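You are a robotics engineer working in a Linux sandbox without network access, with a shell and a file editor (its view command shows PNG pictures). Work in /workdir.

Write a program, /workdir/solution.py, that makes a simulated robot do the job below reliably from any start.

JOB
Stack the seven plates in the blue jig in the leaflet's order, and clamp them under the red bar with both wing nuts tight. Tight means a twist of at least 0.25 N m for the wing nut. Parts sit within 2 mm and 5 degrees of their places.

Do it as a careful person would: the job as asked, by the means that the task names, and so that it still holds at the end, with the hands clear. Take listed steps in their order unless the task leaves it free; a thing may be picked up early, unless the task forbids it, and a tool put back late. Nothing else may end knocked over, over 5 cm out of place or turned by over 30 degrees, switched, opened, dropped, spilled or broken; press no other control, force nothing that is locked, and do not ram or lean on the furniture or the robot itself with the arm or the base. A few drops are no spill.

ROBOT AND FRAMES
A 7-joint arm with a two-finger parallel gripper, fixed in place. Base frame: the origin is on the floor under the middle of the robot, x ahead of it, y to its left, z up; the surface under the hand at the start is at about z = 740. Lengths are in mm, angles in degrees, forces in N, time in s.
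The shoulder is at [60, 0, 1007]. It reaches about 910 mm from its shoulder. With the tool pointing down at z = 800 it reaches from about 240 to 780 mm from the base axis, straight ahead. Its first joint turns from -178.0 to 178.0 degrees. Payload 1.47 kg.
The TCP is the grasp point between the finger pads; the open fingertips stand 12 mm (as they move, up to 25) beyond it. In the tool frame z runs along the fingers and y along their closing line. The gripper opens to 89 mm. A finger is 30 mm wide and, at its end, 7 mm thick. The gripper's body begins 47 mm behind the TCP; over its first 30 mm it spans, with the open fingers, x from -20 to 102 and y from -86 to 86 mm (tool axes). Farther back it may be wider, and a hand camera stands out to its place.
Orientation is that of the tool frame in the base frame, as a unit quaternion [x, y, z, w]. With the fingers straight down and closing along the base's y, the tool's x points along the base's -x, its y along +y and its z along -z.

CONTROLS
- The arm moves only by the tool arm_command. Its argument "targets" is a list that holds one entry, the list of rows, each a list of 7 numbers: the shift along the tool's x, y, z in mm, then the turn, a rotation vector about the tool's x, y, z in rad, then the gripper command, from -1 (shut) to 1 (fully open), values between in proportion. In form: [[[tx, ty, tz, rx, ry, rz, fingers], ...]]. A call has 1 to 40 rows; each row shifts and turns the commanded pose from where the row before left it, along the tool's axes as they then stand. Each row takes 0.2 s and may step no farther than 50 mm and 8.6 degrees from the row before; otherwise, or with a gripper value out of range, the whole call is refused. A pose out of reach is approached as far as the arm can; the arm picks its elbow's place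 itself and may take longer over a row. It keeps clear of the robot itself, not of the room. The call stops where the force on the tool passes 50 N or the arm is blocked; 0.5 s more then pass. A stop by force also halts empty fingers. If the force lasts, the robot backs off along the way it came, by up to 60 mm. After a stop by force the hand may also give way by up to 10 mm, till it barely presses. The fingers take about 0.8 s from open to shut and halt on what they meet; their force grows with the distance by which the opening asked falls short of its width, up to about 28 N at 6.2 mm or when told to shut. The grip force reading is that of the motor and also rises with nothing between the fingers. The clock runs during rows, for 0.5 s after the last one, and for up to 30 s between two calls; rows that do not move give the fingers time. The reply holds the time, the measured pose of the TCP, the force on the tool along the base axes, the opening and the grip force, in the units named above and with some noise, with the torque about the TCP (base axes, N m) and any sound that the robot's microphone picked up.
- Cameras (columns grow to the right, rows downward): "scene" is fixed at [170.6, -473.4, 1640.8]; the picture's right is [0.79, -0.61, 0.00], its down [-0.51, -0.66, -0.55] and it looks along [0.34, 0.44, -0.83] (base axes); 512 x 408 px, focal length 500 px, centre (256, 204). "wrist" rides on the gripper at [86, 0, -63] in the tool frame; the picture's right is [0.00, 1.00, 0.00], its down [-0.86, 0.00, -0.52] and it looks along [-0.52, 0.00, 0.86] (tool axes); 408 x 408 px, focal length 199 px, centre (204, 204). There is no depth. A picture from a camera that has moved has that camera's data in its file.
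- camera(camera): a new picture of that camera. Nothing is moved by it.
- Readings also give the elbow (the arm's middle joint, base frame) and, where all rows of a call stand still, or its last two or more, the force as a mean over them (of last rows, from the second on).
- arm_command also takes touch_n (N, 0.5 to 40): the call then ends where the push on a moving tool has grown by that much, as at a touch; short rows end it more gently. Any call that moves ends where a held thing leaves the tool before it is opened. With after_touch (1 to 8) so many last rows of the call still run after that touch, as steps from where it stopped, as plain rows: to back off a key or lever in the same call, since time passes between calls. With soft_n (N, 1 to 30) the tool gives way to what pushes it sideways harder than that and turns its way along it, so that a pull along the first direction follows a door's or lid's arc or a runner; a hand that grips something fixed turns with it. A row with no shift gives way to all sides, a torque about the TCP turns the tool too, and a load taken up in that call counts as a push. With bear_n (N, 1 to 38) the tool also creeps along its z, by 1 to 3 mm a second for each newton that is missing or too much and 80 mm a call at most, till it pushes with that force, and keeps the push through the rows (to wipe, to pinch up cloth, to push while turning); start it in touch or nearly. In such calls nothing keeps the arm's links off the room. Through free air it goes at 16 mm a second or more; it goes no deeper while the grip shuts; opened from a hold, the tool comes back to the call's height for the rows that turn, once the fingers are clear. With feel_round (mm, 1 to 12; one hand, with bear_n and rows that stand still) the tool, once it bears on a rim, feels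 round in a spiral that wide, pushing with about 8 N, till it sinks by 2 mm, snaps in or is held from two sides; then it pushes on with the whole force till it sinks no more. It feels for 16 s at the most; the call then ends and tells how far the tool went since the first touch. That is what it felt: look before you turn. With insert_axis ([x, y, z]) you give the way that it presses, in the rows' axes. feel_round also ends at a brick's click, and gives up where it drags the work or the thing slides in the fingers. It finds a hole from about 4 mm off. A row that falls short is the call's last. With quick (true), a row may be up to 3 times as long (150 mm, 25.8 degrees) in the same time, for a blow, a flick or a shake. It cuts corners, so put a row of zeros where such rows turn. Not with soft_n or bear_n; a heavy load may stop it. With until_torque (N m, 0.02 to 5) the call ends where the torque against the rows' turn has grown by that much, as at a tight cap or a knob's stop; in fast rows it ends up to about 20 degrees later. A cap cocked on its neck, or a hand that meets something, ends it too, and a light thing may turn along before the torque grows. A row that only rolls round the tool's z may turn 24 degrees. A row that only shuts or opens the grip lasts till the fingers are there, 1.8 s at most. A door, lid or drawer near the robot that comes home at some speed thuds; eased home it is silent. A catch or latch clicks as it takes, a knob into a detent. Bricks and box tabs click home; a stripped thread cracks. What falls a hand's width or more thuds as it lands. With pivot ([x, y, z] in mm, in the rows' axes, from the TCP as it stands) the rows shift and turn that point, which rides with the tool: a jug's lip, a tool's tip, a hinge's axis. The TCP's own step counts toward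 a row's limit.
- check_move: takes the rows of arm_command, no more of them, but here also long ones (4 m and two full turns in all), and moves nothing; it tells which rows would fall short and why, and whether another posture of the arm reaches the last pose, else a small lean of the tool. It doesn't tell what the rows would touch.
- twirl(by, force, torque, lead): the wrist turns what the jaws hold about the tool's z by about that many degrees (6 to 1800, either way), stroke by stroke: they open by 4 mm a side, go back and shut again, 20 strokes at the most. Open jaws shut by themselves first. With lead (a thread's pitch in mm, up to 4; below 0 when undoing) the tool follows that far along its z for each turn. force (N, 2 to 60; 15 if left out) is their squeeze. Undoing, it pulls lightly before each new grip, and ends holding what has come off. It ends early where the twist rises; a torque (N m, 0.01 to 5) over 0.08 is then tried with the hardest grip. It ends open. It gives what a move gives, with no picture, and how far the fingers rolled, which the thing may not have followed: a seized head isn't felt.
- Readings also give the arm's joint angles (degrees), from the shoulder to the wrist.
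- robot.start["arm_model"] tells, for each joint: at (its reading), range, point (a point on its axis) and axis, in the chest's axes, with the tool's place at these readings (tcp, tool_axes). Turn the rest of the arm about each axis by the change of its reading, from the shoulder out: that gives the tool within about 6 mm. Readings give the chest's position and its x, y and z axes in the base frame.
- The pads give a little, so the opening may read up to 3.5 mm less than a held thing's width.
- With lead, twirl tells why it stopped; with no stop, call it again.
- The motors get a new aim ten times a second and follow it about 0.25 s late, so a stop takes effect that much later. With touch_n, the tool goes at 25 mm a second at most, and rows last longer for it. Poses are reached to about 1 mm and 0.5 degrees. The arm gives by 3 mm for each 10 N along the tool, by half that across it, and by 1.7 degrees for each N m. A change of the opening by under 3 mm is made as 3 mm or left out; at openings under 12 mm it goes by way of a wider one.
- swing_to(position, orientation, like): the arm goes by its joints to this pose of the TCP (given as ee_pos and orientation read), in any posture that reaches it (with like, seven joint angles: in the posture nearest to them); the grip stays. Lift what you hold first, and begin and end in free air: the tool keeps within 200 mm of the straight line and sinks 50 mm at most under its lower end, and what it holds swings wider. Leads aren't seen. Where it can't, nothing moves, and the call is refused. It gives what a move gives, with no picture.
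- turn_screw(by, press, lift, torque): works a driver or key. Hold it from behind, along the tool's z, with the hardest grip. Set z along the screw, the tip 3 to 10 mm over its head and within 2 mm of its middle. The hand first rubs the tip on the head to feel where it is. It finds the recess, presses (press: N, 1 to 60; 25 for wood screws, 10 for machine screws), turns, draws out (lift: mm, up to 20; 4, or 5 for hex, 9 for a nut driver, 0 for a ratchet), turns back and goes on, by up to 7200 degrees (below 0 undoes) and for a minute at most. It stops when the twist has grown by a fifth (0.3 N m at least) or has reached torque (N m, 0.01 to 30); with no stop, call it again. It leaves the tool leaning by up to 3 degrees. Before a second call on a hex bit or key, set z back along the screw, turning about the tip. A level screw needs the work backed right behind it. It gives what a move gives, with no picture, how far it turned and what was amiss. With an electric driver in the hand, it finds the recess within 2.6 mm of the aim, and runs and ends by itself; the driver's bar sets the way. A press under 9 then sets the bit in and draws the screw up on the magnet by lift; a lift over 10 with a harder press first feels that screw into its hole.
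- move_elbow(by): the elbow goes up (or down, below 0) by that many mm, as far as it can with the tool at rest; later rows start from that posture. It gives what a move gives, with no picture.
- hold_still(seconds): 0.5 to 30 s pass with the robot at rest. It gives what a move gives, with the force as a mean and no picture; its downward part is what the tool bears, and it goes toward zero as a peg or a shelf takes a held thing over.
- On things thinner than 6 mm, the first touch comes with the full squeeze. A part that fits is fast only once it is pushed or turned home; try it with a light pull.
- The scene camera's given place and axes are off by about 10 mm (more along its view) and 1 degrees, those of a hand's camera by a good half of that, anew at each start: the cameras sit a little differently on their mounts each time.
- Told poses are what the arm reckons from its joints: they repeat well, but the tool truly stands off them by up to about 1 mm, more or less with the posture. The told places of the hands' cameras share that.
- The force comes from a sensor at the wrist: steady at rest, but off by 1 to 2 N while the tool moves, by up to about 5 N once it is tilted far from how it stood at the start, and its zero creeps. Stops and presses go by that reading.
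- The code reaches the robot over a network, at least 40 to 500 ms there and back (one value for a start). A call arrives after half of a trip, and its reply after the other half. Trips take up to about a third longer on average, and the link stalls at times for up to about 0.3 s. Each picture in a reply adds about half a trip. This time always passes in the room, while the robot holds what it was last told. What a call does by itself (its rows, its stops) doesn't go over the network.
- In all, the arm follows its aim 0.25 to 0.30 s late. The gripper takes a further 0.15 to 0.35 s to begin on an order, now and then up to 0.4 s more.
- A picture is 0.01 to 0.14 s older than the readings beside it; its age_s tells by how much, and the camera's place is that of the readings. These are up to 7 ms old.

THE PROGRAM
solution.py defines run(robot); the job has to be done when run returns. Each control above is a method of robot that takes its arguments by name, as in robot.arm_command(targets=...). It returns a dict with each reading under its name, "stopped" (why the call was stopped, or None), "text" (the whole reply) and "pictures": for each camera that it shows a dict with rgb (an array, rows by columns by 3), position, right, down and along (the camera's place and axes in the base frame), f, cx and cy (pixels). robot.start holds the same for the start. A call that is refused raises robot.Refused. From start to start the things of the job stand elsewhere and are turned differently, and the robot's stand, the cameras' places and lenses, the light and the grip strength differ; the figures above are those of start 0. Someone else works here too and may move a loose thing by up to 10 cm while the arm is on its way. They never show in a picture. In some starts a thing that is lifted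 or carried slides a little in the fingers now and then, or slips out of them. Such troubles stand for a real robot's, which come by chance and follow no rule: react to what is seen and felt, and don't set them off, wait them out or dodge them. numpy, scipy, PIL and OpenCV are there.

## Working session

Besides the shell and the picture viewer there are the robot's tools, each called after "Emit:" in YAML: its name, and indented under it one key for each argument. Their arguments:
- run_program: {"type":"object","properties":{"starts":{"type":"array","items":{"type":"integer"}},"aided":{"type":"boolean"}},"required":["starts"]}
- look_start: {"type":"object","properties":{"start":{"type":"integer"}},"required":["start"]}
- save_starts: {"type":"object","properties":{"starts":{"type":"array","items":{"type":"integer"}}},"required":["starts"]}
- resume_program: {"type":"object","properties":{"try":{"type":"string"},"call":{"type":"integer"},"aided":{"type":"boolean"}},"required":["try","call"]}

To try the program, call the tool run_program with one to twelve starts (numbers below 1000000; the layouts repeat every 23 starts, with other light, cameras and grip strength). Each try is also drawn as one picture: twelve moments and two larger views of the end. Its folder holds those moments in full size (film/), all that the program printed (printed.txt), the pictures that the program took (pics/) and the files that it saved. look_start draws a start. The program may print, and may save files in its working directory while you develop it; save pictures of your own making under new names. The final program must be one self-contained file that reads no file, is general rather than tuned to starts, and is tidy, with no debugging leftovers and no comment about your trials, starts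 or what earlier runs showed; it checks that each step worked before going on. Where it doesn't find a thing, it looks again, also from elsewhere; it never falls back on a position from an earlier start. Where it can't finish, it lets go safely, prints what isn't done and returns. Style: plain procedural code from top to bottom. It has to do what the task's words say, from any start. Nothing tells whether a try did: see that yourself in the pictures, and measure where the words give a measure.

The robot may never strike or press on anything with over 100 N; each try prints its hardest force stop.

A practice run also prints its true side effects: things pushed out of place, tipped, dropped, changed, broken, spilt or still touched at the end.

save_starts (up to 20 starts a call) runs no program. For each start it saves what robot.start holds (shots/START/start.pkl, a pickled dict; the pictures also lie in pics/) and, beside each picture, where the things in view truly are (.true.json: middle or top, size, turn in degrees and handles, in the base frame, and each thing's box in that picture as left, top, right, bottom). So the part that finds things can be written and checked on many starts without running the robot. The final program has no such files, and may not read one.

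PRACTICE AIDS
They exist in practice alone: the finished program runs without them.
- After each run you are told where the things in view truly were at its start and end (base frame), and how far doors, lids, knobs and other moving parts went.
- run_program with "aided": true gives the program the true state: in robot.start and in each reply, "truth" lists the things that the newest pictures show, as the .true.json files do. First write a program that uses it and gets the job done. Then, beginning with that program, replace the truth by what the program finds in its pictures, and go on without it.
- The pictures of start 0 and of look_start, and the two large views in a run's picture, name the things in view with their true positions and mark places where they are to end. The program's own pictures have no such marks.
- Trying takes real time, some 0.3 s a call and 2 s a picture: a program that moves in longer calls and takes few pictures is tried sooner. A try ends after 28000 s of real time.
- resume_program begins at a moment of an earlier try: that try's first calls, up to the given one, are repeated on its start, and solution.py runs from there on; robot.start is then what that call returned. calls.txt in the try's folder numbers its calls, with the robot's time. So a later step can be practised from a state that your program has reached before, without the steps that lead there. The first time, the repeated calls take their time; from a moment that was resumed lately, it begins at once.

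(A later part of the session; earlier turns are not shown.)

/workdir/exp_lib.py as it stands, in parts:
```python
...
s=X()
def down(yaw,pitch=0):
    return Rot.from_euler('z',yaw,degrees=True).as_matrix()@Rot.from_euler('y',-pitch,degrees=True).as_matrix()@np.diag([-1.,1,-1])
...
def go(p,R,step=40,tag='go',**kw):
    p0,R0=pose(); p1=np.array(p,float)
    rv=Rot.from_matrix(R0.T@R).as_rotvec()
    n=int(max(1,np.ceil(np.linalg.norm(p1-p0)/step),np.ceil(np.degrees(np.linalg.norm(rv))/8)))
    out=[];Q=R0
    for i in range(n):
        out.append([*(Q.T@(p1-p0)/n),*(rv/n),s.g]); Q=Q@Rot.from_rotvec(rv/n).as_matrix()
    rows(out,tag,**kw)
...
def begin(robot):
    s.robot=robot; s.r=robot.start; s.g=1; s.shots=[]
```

```bash
cd /workdir && cut -c1-260 runs/009_start0/printed.txt | grep -E "^(---|turn|step|relax)" | sed -e "s/'mean force[^]]*\]//" -e 's/\[6[0-9., -]*\] yaw/yaw/' -e 's/j7 [-0-9.]*//' -e 's/stopped in row/stop/' | cut -c1-130
```

```text
turn0 328.8 yaw 90.3 F [-3.8, 2.3, 2.0] T [-0.01, -0.07, 0.03] o 41.6 28.1   
turn1 340.5 yaw 89.7 F [-2.4, 3.4, -0.2] T [0.0, -0.12, 0.04] o 41.6 28.1   
turn2 351.4 yaw 90.0 F [-2.6, 1.9, 2.0] T [0.04, -0.25, -0.01] o 41.6 28.1   
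turn3 362.1 yaw 89.8 F [-4.2, 1.1, 1.9] T [-0.02, -0.05, 0.04] o 41.6 27.9   
turn4 373.8 yaw 89.4 F [-2.8, 1.3, 0.0] T [0.02, -0.08, 0.04] o 41.6 27.5   
turn5 384.9 yaw 90.1 F [1.7, 2.0, 1.3] T [0.0, -0.03, 0.04] o 41.6 27.5   
turn6 397.5 yaw 89.8 F [-3.2, 1.2, -0.1] T [0.0, -0.08, 0.03] o 41.6 27.8   
turn7 408.1 yaw 89.8 F [-1.7, 2.9, 1.1] T [0.06, -0.12, 0.01] o 41.6 28.4   
turn0 427.5 yaw 89.8 F [2.2, 2.3, -0.1] T [0.0, -0.03, 0.04] o 41.6 28.5   
turn1 439.3 yaw 89.7 F [2.2, 2.6, 2.0] T [0.03, -0.01, 0.04] o 41.6 28.2   
turn2 450.2 yaw 90.0 F [-1.0, 3.8, 1.0] T [0.0, -0.13, 0.03] o 41.6 28.1   
turn3 460.8 yaw 90.0 F [-1.6, 2.0, 2.5] T [-0.03, -0.05, 0.03] o 41.6 28.0   
turn4 472.5 yaw 90.2 F [-2.7, 3.8, 2.6] T [0.03, -0.21, 0.03] o 41.6 27.9   
turn5 483.9 yaw 90.0 F [1.2, 4.0, -0.2] T [0.02, -0.04, 0.03] o 41.6 28.2   
turn6 495.4 yaw 90.2 F [-2.6, 2.8, 1.5] T [-0.01, 0.01, 0.02] o 41.6 28.0   
turn7 506.2 yaw 90.0 F [0.2, 2.9, 2.2] T [0.03, 0.06, 0.04] o 41.6 27.7   
--- nut 0
turn0 528.7 yaw 89.9 F [0.8, 4.0, -0.5] T [0.06, -0.21, 0.04] o 41.6 27.8   
--- nut 1
turn0 550.7 yaw 89.7 F [-0.2, 4.2, 0.0] T [0.04, -0.04, 0.03] o 41.6 27.3   
--- nut 0
turn0 573.3 yaw 90.0 F [-2.9, 2.2, 1.1] T [-0.02, 0.0, 0.05] o 41.6 27.4   
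--- nut 1
turn0 595.4 yaw 89.7 F [0.4, 3.8, -0.3] T [-0.02, 0.0, 0.04] o 41.1 27.3   
--- nut 0
turn0 614.1 yaw -104.4 F [-0.4, 0.6, -0.3] T [-0.07, -0.05, -0.12] o 41.6 27.9  stop 2: the torque grew by the amount asked; the c
--- tighten 0
step 627.5 yaw 157.5 F [-0.6, 3.4, 1.7] T [0.01, -0.04, 0.01] o 17.2 28.0   {}
step 629.0 yaw 149.3 F [0.3, 3.0, 2.8] T [-0.01, -0.04, -0.06] o 16.5 28.1   {}
step 630.5 yaw 141.8 F [0.4, 2.8, 2.8] T [-0.06, 0.04, 0.14] o 16.1 27.8   {}
step 632.0 yaw 134.2 F [-0.4, 2.3, 3.2] T [0.02, 0.06, 0.16] o 16.1 27.9   {}
step 633.5 yaw 126.3 F [0.4, 2.4, 2.5] T [0.03, 0.08, 0.21] o 16.1 27.9   {}
step 635.1 yaw 118.4 F [0.5, 2.7, 2.7] T [0.03, 0.04, 0.36] o 16.1 27.9   {}
relax 636.6 yaw 125.2 F [-0.6, 2.9, 4.0] T [0.02, -0.01, -0.15] o 16.5 28.4   
--- tighten 1
step 648.1 yaw 172.0 F [-1.9, 3.4, 1.8] T [0.02, -0.03, 0.06] o 17.2 27.6   {}
step 649.6 yaw 164.0 F [-1.7, 3.1, 1.8] T [0.01, 0.03, 0.07] o 17.2 28.1   {}
step 651.1 yaw 155.8 F [-1.9, 3.2, 1.9] T [0.03, 0.0, 0.08] o 17.2 27.8   {}
step 652.6 yaw 148.0 F [-1.9, 3.3, 1.8] T [0.01, 0.0, 0.08] o 17.2 28.5   {}
step 654.1 yaw 139.8 F [-2.0, 3.4, 1.8] T [0.01, -0.01, 0.1] o 17.2 28.5   {}
step 655.7 yaw 132.1 F [-1.9, 3.3, 1.7] T [0.01, 0.01, 0.1] o 17.2 27.5   {}
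step 657.2 yaw 124.1 F [-2.1, 3.4, 1.8] T [0.02, -0.02, 0.12] o 17.2 27.8   {}
step 658.7 yaw 115.7 F [-2.0, 3.3, 1.8] T [0.05, -0.01, 0.11] o 17.2 28.0   {}
step 660.2 yaw 108.0 F [-1.2, 2.5, 3.2] T [0.0, -0.03, 0.1] o 17.2 28.3   {}
step 661.8 yaw 99.7 F [-3.8, 1.3, 5.3] T [0.01, 0.02, 0.07] o 16.7 28.2   {}
step 663.3 yaw 91.5 F [-3.1, 0.4, 5.0] T [-0.02, 0.02, 0.01] o 16.5 27.6   {}
step 664.8 yaw 83.7 F [-3.2, 1.0, 6.6] T [-0.05, 0.04, 0.11] o 15.6 28.0   {}
step 666.4 yaw 75.6 F [-5.2, 1.3, 7.5] T [0.04, 0.14, 0.16] o 16.1 27.8   {}
step 667.9 yaw 68.0 F [-5.4, 1.8, 7.6] T [-0.06, 0.1, 0.22] o 16.1 27.9   {}
step 669.4 yaw 60.2 F [-5.2, 1.5, 7.2] T [-0.03, 0.15, 0.24] o 16.1 27.5   {}
step 670.9 yaw 52.2 F [-6.6, 2.1, 7.8] T [0.19, 0.22, 0.3] o 16.1 27.2   {}
relax 672.3 yaw 59.4 F [-7.1, 3.1, 8.4] T [0.03, 0.06, -0.15] o 16.1 28.1   
--- tighten 0
step 690.3 yaw -54.7 F [-1.1, 0.1, 2.4] T [-0.04, -0.02, -0.04] o 17.2 27.7   {}
step 691.8 yaw -62.0 F [-1.1, -0.3, 3.7] T [-0.02, 0.12, 0.18] o 16.5 27.8   {}
step 693.3 yaw -69.0 F [-1.3, -1.4, 4.0] T [0.03, 0.18, 0.73] o 17.2 27.4   {}
relax 694.7 yaw -63.0 F [-1.7, 0.3, 4.1] T [-0.05, -0.05, -0.2] o 16.7 27.6   
--- tighten 1
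step 711.5 yaw -120.7 F [-4.0, 1.3, 1.6] T [-0.01, 0.03, -0.04] o 17.2 27.4   {}
step 713.0 yaw -128.6 F [-3.4, 1.7, 2.3] T [-0.02, 0.06, 0.2] o 16.1 28.1   {}
step 714.6 yaw -136.0 F [-4.9, 0.7, 3.8] T [0.16, 0.04, 0.31] o 16.1 27.6   {}
step 716.1 yaw -143.6 F [-4.8, 1.1, 3.9] T [0.17, -0.01, 0.44] o 16.5 28.2   {}
step 717.6 yaw -151.4 F [-4.9, 0.6, 3.4] T [0.2, -0.07, 0.58] o 16.5 27.9   {}
step 719.1 yaw -159.3 F [-4.6, 0.6, 3.1] T [0.15, -0.13, 0.79] o 16.7 28.3   {}
step 720.6 yaw -167.1 F [-3.9, 0.7, 2.4] T [0.09, -0.12, 0.93] o 16.7 28.1   {}
step 722.2 yaw -174.7 F [-5.1, 0.1, 2.8] T [0.13, -0.28, 1.04] o 17.2 27.8   {}
step 723.7 yaw 177.5 F [-4.5, 1.3, 4.2] T [-0.02, 0.01, 1.06] o 19.1 28.0   {}
step 725.2 yaw 169.3 F [-3.2, 3.0, 2.8] T [-0.02, -0.27, 1.13] o 22.0 27.8   {}
step 726.8 yaw 161.6 F [-1.2, 3.2, 2.2] T [-0.27, 0.18, 1.34] o 24.4 27.4   {}
step 728.3 yaw 153.8 F [-3.2, 3.2, 2.8] T [0.04, -0.28, 1.38] o 26.4 27.9   {}
step 729.8 yaw 145.2 F [2.3, 2.7, 0.4] T [-0.08, -0.01, 0.96] o 27.5 27.6   {}
step 731.4 yaw 136.4 F [5.9, 0.7, -0.5] T [-0.14, -0.06, 0.9] o 31.2 28.1   {}
step 732.9 yaw 128.6 F [10.0, -0.7, -3.6] T [-0.18, -0.03, 0.79] o 34.1 27.8   {}
step 734.4 yaw 120.0 F [19.6, -5.8, -4.4] T [-0.28, -0.36, 0.62] o 29.7 27.9   {}
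relax 735.8 yaw 126.9 F [23.0, -5.0, -4.4] T [-0.23, -0.39, 0.18] o 26.4 27.5   
```

```bash
cd /workdir && cp exp_lib.py solution.py; cat >> solution.py <<'E'
def run(robot):
    begin(robot)
    T={}
    y0=s.r['ee_pos'][1]
    s.r=robot.swing_to(position=[450,y0*.5,1070],orientation=Rot.from_matrix(down(-180)).as_quat().tolist(),like=[np.degrees(np.arctan2(y0*.5,390)),-10,0,110,0,80,0])
    for x,lean,ys in ((500,0,(330,110,-120,-350)),(590,-25,(-350,-120,110,330))):
        for y in ys:
            go([x,y,950],down(-180,lean))
            c=robot.camera(camera='wrist'); s.shots.append(('survey',{k:v for k,v in s.r.items() if k!='truth'},c['pictures']['wrist']))
            for t in c['truth']: T[t['name'],tuple(t['centre'])]=t
    pickle.dump((s.shots,list(T.values()),robot.start['pictures']),open('shots.pkl','wb'))
    print('.'*3000)
E
```

```text
(no output)
```

Emit:
run_program:
  starts: [23,24,25,26,27,28,29,30]
  aided: true

```text
start 23: the program ran to its end; ended at 23 s after 17 calls; force stops 0; side effects: none; picture: runs/010_start23/film.png
truly, at the start (base frame, mm): thick black plate middle [490.0, 120.0, 758.0], turned 4.0 degrees; copper plate middle [507.0, -202.0, 756.0], turned 13.0 degrees; bright plate middle [481.0, 239.0, 756.0], turned 4.0 degrees; blued plate middle [533.0, -319.0, 757.0], turned 13.0 degrees; bright plate middle [494.0, 60.0, 756.0], turned 4.0 degrees; copper plate middle [486.0, 179.0, 756.0], turned 4.0 degrees; thick black plate middle [520.0, -261.0, 758.0], turned 13.0 degrees; clamp bar middle [546.0, -378.0, 759.0], turned 13.0 degrees; wing nut middle [459.0, -39.0, 750.0], turned 155.0 degrees; wing nut middle [461.0, -108.0, 750.0], turned 28.0 degrees; plate rest middle [488.0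, 150.0, 747.0], turned -86.0 degrees; leaflet middle [780.0, -2.0, 873.0], turned -87.0 degrees
truly, at the end (base frame, mm): thick black plate middle [490.0, 120.0, 758.0], turned 4.0 degrees; copper plate middle [507.0, -202.0, 756.0], turned 13.0 degrees; bright plate middle [481.0, 239.0, 756.0], turned 4.0 degrees; blued plate middle [533.0, -319.0, 757.0], turned 13.0 degrees; bright plate middle [494.0, 60.0, 756.0], turned 4.0 degrees; copper plate middle [486.0, 179.0, 756.0], turned 4.0 degrees; thick black plate middle [520.0, -261.0, 758.0], turned 13.0 degrees; clamp bar middle [546.0, -378.0, 759.0], turned 13.0 degrees; wing nut middle [459.0, -39.0, 750.0], turned 155.0 degrees; wing nut middle [461.0, -108.0, 750.0], turned 28.0 degrees; plate rest middle [488.0, 150.0, 747.0], turned -86.0 degrees; leaflet middle [780.0, -2.0, 873.0], turned -87.0 degrees
...................................................................................................................................................................................................................................................................................................................................................................................................................................................................................................................................................................................................................................................................................................................................................................................................................................................................................................................................................................................................................................................................................................................................................................................................................................................................................................................................................................................................................................................................................................................................................................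................................................................................................................................................................................................................................................................................................................................................................................................................................................................................................................................................................................................................................................................................................................................................................................................................................................................................................................................................................................................................................

start 24: the program ran to its end; ended at 22 s after 17 calls; force stops 0; side effects: none; picture: runs/010_start24/film.png
truly, at the start (base frame, mm): thick black plate middle [701.0, 191.0, 758.0], turned -14.0 degrees; copper plate middle [677.0, -256.0, 756.0], turned 10.0 degrees; bright plate middle [730.0, 308.0, 756.0], turned -14.0 degrees; blued plate middle [699.0, -374.0, 757.0], turned 10.0 degrees; bright plate middle [687.0, 133.0, 756.0], turned -14.0 degrees; copper plate middle [715.0, 249.0, 756.0], turned -14.0 degrees; thick black plate middle [688.0, -315.0, 758.0], turned 10.0 degrees; clamp bar middle [709.0, -433.0, 759.0], turned 10.0 degrees; wing nut middle [761.0, -7.0, 750.0], turned -128.0 degrees; wing nut middle [574.0, 28.0, 750.0], turned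 139.0 degrees
truly, at the end (base frame, mm): thick black plate middle [701.0, 191.0, 758.0], turned -14.0 degrees; copper plate middle [677.0, -256.0, 756.0], turned 10.0 degrees; bright plate middle [730.0, 308.0, 756.0], turned -14.0 degrees; blued plate middle [699.0, -374.0, 757.0], turned 10.0 degrees; bright plate middle [687.0, 133.0, 756.0], turned -14.0 degrees; copper plate middle [715.0, 249.0, 756.0], turned -14.0 degrees; thick black plate middle [688.0, -315.0, 758.0], turned 10.0 degrees; clamp bar middle [709.0, -433.0, 759.0], turned 10.0 degrees; wing nut middle [761.0, -7.0, 750.0], turned -128.0 degrees; wing nut middle [574.0, 28.0, 750.0], turned 139.0 degrees; plate rest middle [708.0, 220.0, 747.0], turned -104.0 degrees
.......................................................................................................................................................................................................................................................................................................................................................................................................................................................................................................................................................................................................................................................................................................................................................................................................................................................................................................................................................................................................................................................................................................................................................................................................................................................................................................................................................................................................................................................................................................................................................................................................................................................................................................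............................................................................................................................................................................................................................................................................................................................................................................................................................................................................................................................................................................................................................................................................................................................................................................................................................................................................................

start 25: the program ran to its end; ended at 25 s after 17 calls; force stops 0; side effects: none; picture: runs/010_start25/film.png
truly, at the start (base frame, mm): thick black plate middle [658.0, 290.0, 758.0], turned 2.0 degrees; copper plate middle [634.0, -186.0, 756.0], turned -12.0 degrees; bright plate middle [654.0, 410.0, 756.0], turned 2.0 degrees; blued plate middle [609.0, -304.0, 757.0], turned -12.0 degrees; bright plate middle [660.0, 230.0, 756.0], turned 2.0 degrees; copper plate middle [656.0, 350.0, 756.0], turned 2.0 degrees; thick black plate middle [621.0, -245.0, 758.0], turned -12.0 degrees; clamp bar middle [596.0, -362.0, 759.0], turned -12.0 degrees; wing nut middle [557.0, 216.0, 750.0], turned 95.0 degrees; wing nut middle [523.0, -58.0, 750.0], turned -112.0 degrees; plate rest middle [615.0, -274.0, 747.0], turned -102.0 degrees
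truly, at the end (base frame, mm): thick black plate middle [658.0, 290.0, 758.0], turned 2.0 degrees; copper plate middle [634.0, -186.0, 756.0], turned -12.0 degrees; bright plate middle [654.0, 410.0, 756.0], turned 2.0 degrees; bright plate middle [660.0, 230.0, 756.0], turned 2.0 degrees; copper plate middle [656.0, 350.0, 756.0], turned 2.0 degrees; thick black plate middle [621.0, -245.0, 758.0], turned -12.0 degrees; clamp bar middle [596.0, -362.0, 759.0], turned -12.0 degrees; wing nut middle [557.0, 216.0, 750.0], turned 95.0 degrees; wing nut middle [523.0, -58.0, 750.0], turned -112.0 degrees; plate rest middle [657.0, 320.0, 747.0], turned -88.0 degrees; leaflet middle [878.0, 111.0, 873.0], turned -83.0 degrees
...............................................................................................................................................................................................................................................................................................................................................................................................................................................................................................................................................................................................................................................................................................................................................................................................................................................................................................................................................................................................................................................................................................................................................................................................................................................................................................................................................................................................................................................................................................................................................................................................................................................................................................................................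....................................................................................................................................................................................................................................................................................................................................................................................................................................................................................................................................................................................................................................................................................................................................................................................................................................................................

start 26: the program ran to its end; ended at 24 s after 17 calls; force stops 0; side effects: none; picture: runs/010_start26/film.png
truly, at the start (base frame, mm): thick black plate middle [751.0, 138.0, 758.0], turned -15.0 degrees; copper plate middle [630.0, -270.0, 756.0], turned 0.0 degrees; bright plate middle [781.0, 254.0, 756.0], turned -15.0 degrees; blued plate middle [631.0, -390.0, 757.0], turned 0.0 degrees; bright plate middle [735.0, 80.0, 756.0], turned -15.0 degrees; copper plate middle [766.0, 196.0, 756.0], turned -15.0 degrees; thick black plate middle [630.0, -330.0, 758.0], turned 0.0 degrees; clamp bar middle [631.0, -450.0, 759.0], turned 0.0 degrees; wing nut middle [532.0, -357.0, 750.0], turned 33.0 degrees; wing nut middle [498.0, -44.0, 750.0], turned -89.0 degrees
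truly, at the end (base frame, mm): thick black plate middle [751.0, 138.0, 758.0], turned -15.0 degrees; copper plate middle [630.0, -270.0, 756.0], turned 0.0 degrees; bright plate middle [781.0, 254.0, 756.0], turned -15.0 degrees; blued plate middle [631.0, -390.0, 757.0], turned 0.0 degrees; bright plate middle [735.0, 80.0, 756.0], turned -15.0 degrees; copper plate middle [766.0, 196.0, 756.0], turned -15.0 degrees; thick black plate middle [630.0, -330.0, 758.0], turned 0.0 degrees; clamp bar middle [631.0, -450.0, 759.0], turned 0.0 degrees; wing nut middle [532.0, -357.0, 750.0], turned 33.0 degrees; wing nut middle [498.0, -44.0, 750.0], turned -89.0 degrees; plate rest middle [758.0, 167.0, 747.0], turned -105.0 degrees
..........................................................................................................................................................................................................................................................................................................................................................................................................................................................................................................................................................................................................................................................................................................................................................................................................................................................................................................................................................................................................................................................................................................................................................................................................................................................................................................................................................................................................................................................................................................................................................................................................................................................................................................................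.........................................................................................................................................................................................................................................................................................................................................................................................................................................................................................................................................................................................................................................................................................................................................................................................................................................................................

start 27: the program ran to its end; ended at 23 s after 17 calls; force stops 0; side effects: none; picture: runs/010_start27/film.png
truly, at the start (base frame, mm): thick black plate middle [604.0, 141.0, 758.0], turned 23.0 degrees; copper plate middle [463.0, -344.0, 756.0], turned 32.0 degrees; bright plate middle [557.0, 252.0, 756.0], turned 23.0 degrees; blued plate middle [526.0, -446.0, 757.0], turned 32.0 degrees; bright plate middle [627.0, 86.0, 756.0], turned 23.0 degrees; copper plate middle [580.0, 196.0, 756.0], turned 23.0 degrees; thick black plate middle [495.0, -395.0, 758.0], turned 32.0 degrees; clamp bar middle [558.0, -497.0, 759.0], turned 32.0 degrees; wing nut middle [444.0, -212.0, 750.0], turned 76.0 degrees; wing nut middle [756.0, -144.0, 750.0], turned -137.0 degrees; plate rest middle [510.0, -421.0, 747.0], turned -58.0 degrees
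truly, at the end (base frame, mm): thick black plate middle [604.0, 141.0, 758.0], turned 23.0 degrees; copper plate middle [463.0, -344.0, 756.0], turned 32.0 degrees; bright plate middle [557.0, 252.0, 756.0], turned 23.0 degrees; blued plate middle [526.0, -446.0, 757.0], turned 32.0 degrees; bright plate middle [627.0, 86.0, 756.0], turned 23.0 degrees; copper plate middle [580.0, 196.0, 756.0], turned 23.0 degrees; thick black plate middle [495.0, -395.0, 758.0], turned 32.0 degrees; clamp bar middle [558.0, -497.0, 759.0], turned 32.0 degrees; wing nut middle [444.0, -212.0, 750.0], turned 76.0 degrees; wing nut middle [756.0, -144.0, 750.0], turned -137.0 degrees; plate rest middle [592.0, 169.0, 747.0], turned -67.0 degrees
.........................................................................................................................................................................................................................................................................................................................................................................................................................................................................................................................................................................................................................................................................................................................................................................................................................................................................................................................................................................................................................................................................................................................................................................................................................................................................................................................................................................................................................................................................................................................................................................................................................................................................................................................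..........................................................................................................................................................................................................................................................................................................................................................................................................................................................................................................................................................................................................................................................................................................................................................................................................................................................................

start 28: the program ran to its end; ended at 23 s after 17 calls; force stops 0; side effects: none; picture: runs/010_start28/film.png
truly, at the start (base frame, mm): thick black plate middle [534.0, 151.0, 758.0], turned -10.0 degrees; copper plate middle [627.0, -248.0, 756.0], turned -4.0 degrees; bright plate middle [555.0, 269.0, 756.0], turned -10.0 degrees; blued plate middle [620.0, -368.0, 757.0], turned -4.0 degrees; bright plate middle [523.0, 92.0, 756.0], turned -10.0 degrees; copper plate middle [544.0, 210.0, 756.0], turned -10.0 degrees; thick black plate middle [623.0, -308.0, 758.0], turned -4.0 degrees; clamp bar middle [616.0, -428.0, 759.0], turned -4.0 degrees; wing nut middle [721.0, -44.0, 750.0], turned 145.0 degrees; wing nut middle [643.0, 27.0, 750.0], turned -38.0 degrees; plate rest middle [622.0, -338.0, 747.0], turned -94.0 degrees
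truly, at the end (base frame, mm): thick black plate middle [534.0, 151.0, 758.0], turned -10.0 degrees; copper plate middle [627.0, -248.0, 756.0], turned -4.0 degrees; bright plate middle [555.0, 269.0, 756.0], turned -10.0 degrees; blued plate middle [620.0, -368.0, 757.0], turned -4.0 degrees; bright plate middle [523.0, 92.0, 756.0], turned -10.0 degrees; copper plate middle [544.0, 210.0, 756.0], turned -10.0 degrees; thick black plate middle [623.0, -308.0, 758.0], turned -4.0 degrees; clamp bar middle [616.0, -428.0, 759.0], turned -4.0 degrees; wing nut middle [721.0, -44.0, 750.0], turned 145.0 degrees; wing nut middle [643.0, 27.0, 750.0], turned -38.0 degrees; plate rest middle [539.0, 181.0, 747.0], turned -100.0 degrees
.......................................................................................................................................................................................................................................................................................................................................................................................................................................................................................................................................................................................................................................................................................................................................................................................................................................................................................................................................................................................................................................................................................................................................................................................................................................................................................................................................................................................................................................................................................................................................................................................................................................................................................................................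............................................................................................................................................................................................................................................................................................................................................................................................................................................................................................................................................................................................................................................................................................................................................................................................................................................................................

start 29: the program ran to its end; ended at 21 s after 17 calls; force stops 0; side effects: none; picture: runs/010_start29/film.png
truly, at the start (base frame, mm): thick black plate middle [669.0, 27.0, 758.0], turned -15.0 degrees; copper plate middle [703.0, -306.0, 756.0], turned -26.0 degrees; bright plate middle [699.0, 143.0, 756.0], turned -15.0 degrees; blued plate middle [651.0, -414.0, 757.0], turned -26.0 degrees; bright plate middle [654.0, -31.0, 756.0], turned -15.0 degrees; copper plate middle [684.0, 85.0, 756.0], turned -15.0 degrees; thick black plate middle [677.0, -360.0, 758.0], turned -26.0 degrees; clamp bar middle [624.0, -468.0, 759.0], turned -26.0 degrees; wing nut middle [477.0, 38.0, 750.0], turned 4.0 degrees; wing nut middle [430.0, -328.0, 750.0], turned 140.0 degrees
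truly, at the end (base frame, mm): thick black plate middle [669.0, 27.0, 758.0], turned -15.0 degrees; copper plate middle [703.0, -306.0, 756.0], turned -26.0 degrees; bright plate middle [699.0, 143.0, 756.0], turned -15.0 degrees; blued plate middle [651.0, -414.0, 757.0], turned -26.0 degrees; bright plate middle [654.0, -31.0, 756.0], turned -15.0 degrees; copper plate middle [684.0, 85.0, 756.0], turned -15.0 degrees; thick black plate middle [677.0, -360.0, 758.0], turned -26.0 degrees; clamp bar middle [624.0, -468.0, 759.0], turned -26.0 degrees; wing nut middle [477.0, 38.0, 750.0], turned 4.0 degrees; wing nut middle [430.0, -328.0, 750.0], turned 140.0 degrees; plate rest middle [676.0, 56.0, 747.0], turned -105.0 degrees
......................................................................................................................................................................................................................................................................................................................................................................................................................................................................................................................................................................................................................................................................................................................................................................................................................................................................................................................................................................................................................................................................................................................................................................................................................................................................................................................................................................................................................................................................................................................................................................................................................................................................................................................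.............................................................................................................................................................................................................................................................................................................................................................................................................................................................................................................................................................................................................................................................................................................................................................................................................................................................................

start 30: the program ran to its end; ended at 32 s after 17 calls; force stops 0; side effects: none; picture: runs/010_start30/film.png
truly, at the start (base frame, mm): thick black plate middle [683.0, 188.0, 758.0], turned -9.0 degrees; copper plate middle [721.0, -247.0, 756.0], turned -18.0 degrees; bright plate middle [702.0, 306.0, 756.0], turned -9.0 degrees; blued plate middle [683.0, -360.0, 757.0], turned -18.0 degrees; bright plate middle [674.0, 128.0, 756.0], turned -9.0 degrees; copper plate middle [693.0, 247.0, 756.0], turned -9.0 degrees; thick black plate middle [702.0, -303.0, 758.0], turned -18.0 degrees; clamp bar middle [664.0, -417.0, 759.0], turned -18.0 degrees; wing nut middle [546.0, 168.0, 750.0], turned -54.0 degrees; wing nut middle [518.0, 49.0, 750.0], turned -90.0 degrees; plate rest middle [693.0, -332.0, 747.0], turned -108.0 degrees
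truly, at the end (base frame, mm): thick black plate middle [683.0, 188.0, 758.0], turned -9.0 degrees; copper plate middle [721.0, -247.0, 756.0], turned -18.0 degrees; bright plate middle [702.0, 306.0, 756.0], turned -9.0 degrees; blued plate middle [683.0, -360.0, 757.0], turned -18.0 degrees; bright plate middle [674.0, 128.0, 756.0], turned -9.0 degrees; copper plate middle [693.0, 247.0, 756.0], turned -9.0 degrees; thick black plate middle [702.0, -303.0, 758.0], turned -18.0 degrees; clamp bar middle [664.0, -417.0, 759.0], turned -18.0 degrees; wing nut middle [546.0, 168.0, 750.0], turned -54.0 degrees; wing nut middle [518.0, 49.0, 750.0], turned -90.0 degrees; plate rest middle [688.0, 217.0, 747.0], turned -99.0 degrees
.......................................................................................................................................................................................................................................................................................................................................................................................................................................................................................................................................................................................................................................................................................................................................................................................................................................................................................................................................................................................................................................................................................................................................................................................................................................................................................................................................................................................................................................................................................................................................................................................................................................................................................................................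............................................................................................................................................................................................................................................................................................................................................................................................................................................................................................................................................................................................................................................................................................................................................................................................................................................................................
```

```bash
cd /workdir && ls && ls runs && cat common.py && cat ef.py && cat exp_lib.py && cat zoom.py
```

```text
ba0.py
ba1.py
ba2.py
ba3.py
common.py
ef.py
exp_lib.py
m2.py
mont.py
pics
reach.py
runs
shots
solution.py
start0
v
zoom.py
002_start1
004_start0
005_start0
006_start0
007_start0
008_start0
009_start0
010_start23
010_start24
010_start25
010_start26
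010_start27
010_start28
010_start29
010_start30
import numpy as np, cv2, pickle
from scipy.spatial.transform import Rotation as Rot

def pose(r): return np.array(r['ee_pos'],float), Rot.from_quat(r['orientation']).as_matrix()
def down(yaw,pitch=0):
    # tool pointing down; yaw 0 closes along y; pitch>0 leans the tool's z toward the base's +x (turned by yaw)
    return Rot.from_euler('z',yaw,degrees=True).as_matrix()@Rot.from_euler('y',-pitch,degrees=True).as_matrix()@np.diag([-1.,1,-1])
def rows_to(p0,R0,p1,R1,g,step=40,turn=8):
    rv=Rot.from_matrix(R0.T@R1).as_rotvec()
    n=int(max(1,np.ceil(np.linalg.norm(p1-p0)/step),np.ceil(np.degrees(np.linalg.norm(rv))/turn)))
    out=[];R=R0
    for i in range(n):
        out.append([*(R.T@(p1-p0)/n),*(rv/n),g]); R=R@Rot.from_rotvec(rv/n).as_matrix()
    return [[float(v) for v in r] for r in out]
import numpy as np, cv2, pickle, itertools
from scipy.spatial.transform import Rotation as Rot
from scipy.optimize import least_squares
def cam(p,cal):
    R=np.c_[p['right'],p['down'],p['along']]
    return p['position']+R@cal[:3], R@Rot.from_rotvec(cal[3:6]).as_matrix()
def proj(p,cal,P):
    C,R=cam(p,cal); q=(P-C)@R
    x=q[...,:2]/q[...,2:]
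    if len(cal)>6: x=x*(1+cal[6]+cal[7]*(x**2).sum(-1,keepdims=True))
    return x*p['f']+[p['cx']-.5,p['cy']-.5]
def hidden(C,P,boxes,eps=0.3):
    d=P-C; out=np.zeros(len(P),bool)
    for lo,hi in boxes:
        a=(lo+eps-C)/d; b=(hi-eps-C)/d
        t0=np.minimum(a,b).max(1); t1=np.maximum(a,b).min(1)
        out|=(t0<t1)&(t0<1)&(t1>0)
    return out
def feat(p):
    if 'F' not in p:
        L=np.sqrt(p['rgb'].astype(np.float32)+5); G=np.log(p['rgb'].astype(np.float32)+10)
        p['F']=np.dstack([L.mean(2)/5,(G[...,2]-G[...,0])*1.5,(G[...,0]-G[...,1])*1.5]).astype(np.float32)
    return p['F']
def search(p,uv,n,reach):
    s=np.arange(-reach-1,reach+1.01,.5); t=np.c_[-n[:,1],n[:,0]]
    pr=0
    for k in (-1,0,1):
        q=(uv[:,None]+s[None,:,None]*n[:,None]+k*t[:,None]).astype(np.float32)
        pr=pr+cv2.remap(feat(p),q[...,0],q[...,1],cv2.INTER_CUBIC)/3
    g=np.linalg.norm(pr[:,2:]-pr[:,:-2],axis=2); s=s[1:-1]
    pk=(g[:,1:-1]>=g[:,2:])&(g[:,1:-1]>=g[:,:-2])
    i=np.argmax(g[:,1:-1]*pk*np.exp(-.5*(s[1:-1]/reach)**2),1)+1; r=np.arange(len(i))
    a,b,c=g[r,i-1],g[r,i],g[r,i+1]
    return s[i]+.25*(a-c)/np.minimum(a-2*b+c,-1e-6), b*pk[r,i-1]
GM=np.zeros((408,408),np.uint8)
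for pts in ([(95,235),(132,235),(132,290),(92,380),(0,380),(0,310)],[(313,235),(275,235),(275,290),(315,380),(408,380),(408,310)],[(0,372),(408,372),(408,408),(0,408)]): cv2.fillPoly(GM,[np.array(pts)],1)
import numpy as np, cv2, pickle
from scipy.spatial.transform import Rotation as Rot
class X: pass
s=X()
def down(yaw,pitch=0):
    return Rot.from_euler('z',yaw,degrees=True).as_matrix()@Rot.from_euler('y',-pitch,degrees=True).as_matrix()@np.diag([-1.,1,-1])
def pose(): return np.array(s.r['ee_pos'],float), Rot.from_quat(s.r['orientation']).as_matrix()
def show(tag):
    r=s.r
    extra={k:v for k,v in r.items() if k not in('stopped','text','time_s','ee_pos','orientation','contact_force','ft_torque','opening','grip_force','joint angles','elbow','chest position','chest axes','truth','pictures') and not k.startswith(('joints allow','stopped in'))}
    R=pose()[1]
    print(tag,r['time_s'],r['ee_pos'],'yaw %.1f'%np.degrees(np.arctan2(-R[1,0],-R[0,0])),'F',r['contact_force'],'T',r['ft_torque'],'o',r['opening'],r['grip_force'],'j7',r['joint angles'][6],(r['stopped'] or '')[:70],extra or '')
def rows(L,tag='rows',**kw):
    s.r=s.robot.arm_command(targets=[[[float(v) for v in r] for r in L]],**kw); show(tag)
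def go(p,R,step=40,tag='go',**kw):
    p0,R0=pose(); p1=np.array(p,float)
    rv=Rot.from_matrix(R0.T@R).as_rotvec()
    n=int(max(1,np.ceil(np.linalg.norm(p1-p0)/step),np.ceil(np.degrees(np.linalg.norm(rv))/8)))
    out=[];Q=R0
    for i in range(n):
        out.append([*(Q.T@(p1-p0)/n),*(rv/n),s.g]); Q=Q@Rot.from_rotvec(rv/n).as_matrix()
    rows(out,tag,**kw)
def fine(p,R):
    for i in range(4):
        go(p,R,tag='fine')
        if np.linalg.norm((pose()[0]-p)[:2])<.4: break
def grip(o):
    s.g=max(-1,o/44.45-1); rows([[0,0,0,0,0,0,s.g]],'grip')
def still():
    s.r=s.robot.hold_still(seconds=0.5); show('still')
def snap(tag):
    c=s.robot.camera(camera='wrist'); s.shots.append((tag,{k:v for k,v in s.r.items() if k!='truth'},c['pictures']['wrist']))
    pickle.dump(s.shots,open('shots.pkl','wb'))
def begin(robot):
    s.robot=robot; s.r=robot.start; s.g=1; s.shots=[]
import pickle,cv2,numpy as np
def crop(rgb,x0,y0,w,h,k=6,gain=1.0,gam=0.7):
    c=rgb[y0:y0+h,x0:x0+w,::-1].astype(np.float32)/255
    c=np.clip(c*gain,0,1)**gam
    c=cv2.resize((c*255).astype(np.uint8),None,fx=k,fy=k,interpolation=cv2.INTER_CUBIC)
    for x in range((x0//20+1)*20,x0+w,20):
        X=int((x-x0+.5)*k); cv2.line(c,(X,0),(X,8),(0,0,255),1); cv2.putText(c,str(x),(X-12,20),0,0.4,(0,0,255),1)
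    for y in range((y0//20+1)*20,y0+h,20):
        Y=int((y-y0+.5)*k); cv2.line(c,(0,Y),(8,Y),(0,0,255),1); cv2.putText(c,str(y),(10,Y+4),0,0.4,(0,0,255),1)
    return c
def grid(L,n):
    h=max(i.shape[0] for i in L); w=max(i.shape[1] for i in L)
    L=[np.pad(i,((0,h-i.shape[0]),(0,w-i.shape[1]),(0,0))) for i in L]
    L=L+[L[0]*0]*(-len(L)%n)
    return np.vstack([np.hstack(L[i:i+n]) for i in range(0,len(L),n)])
```

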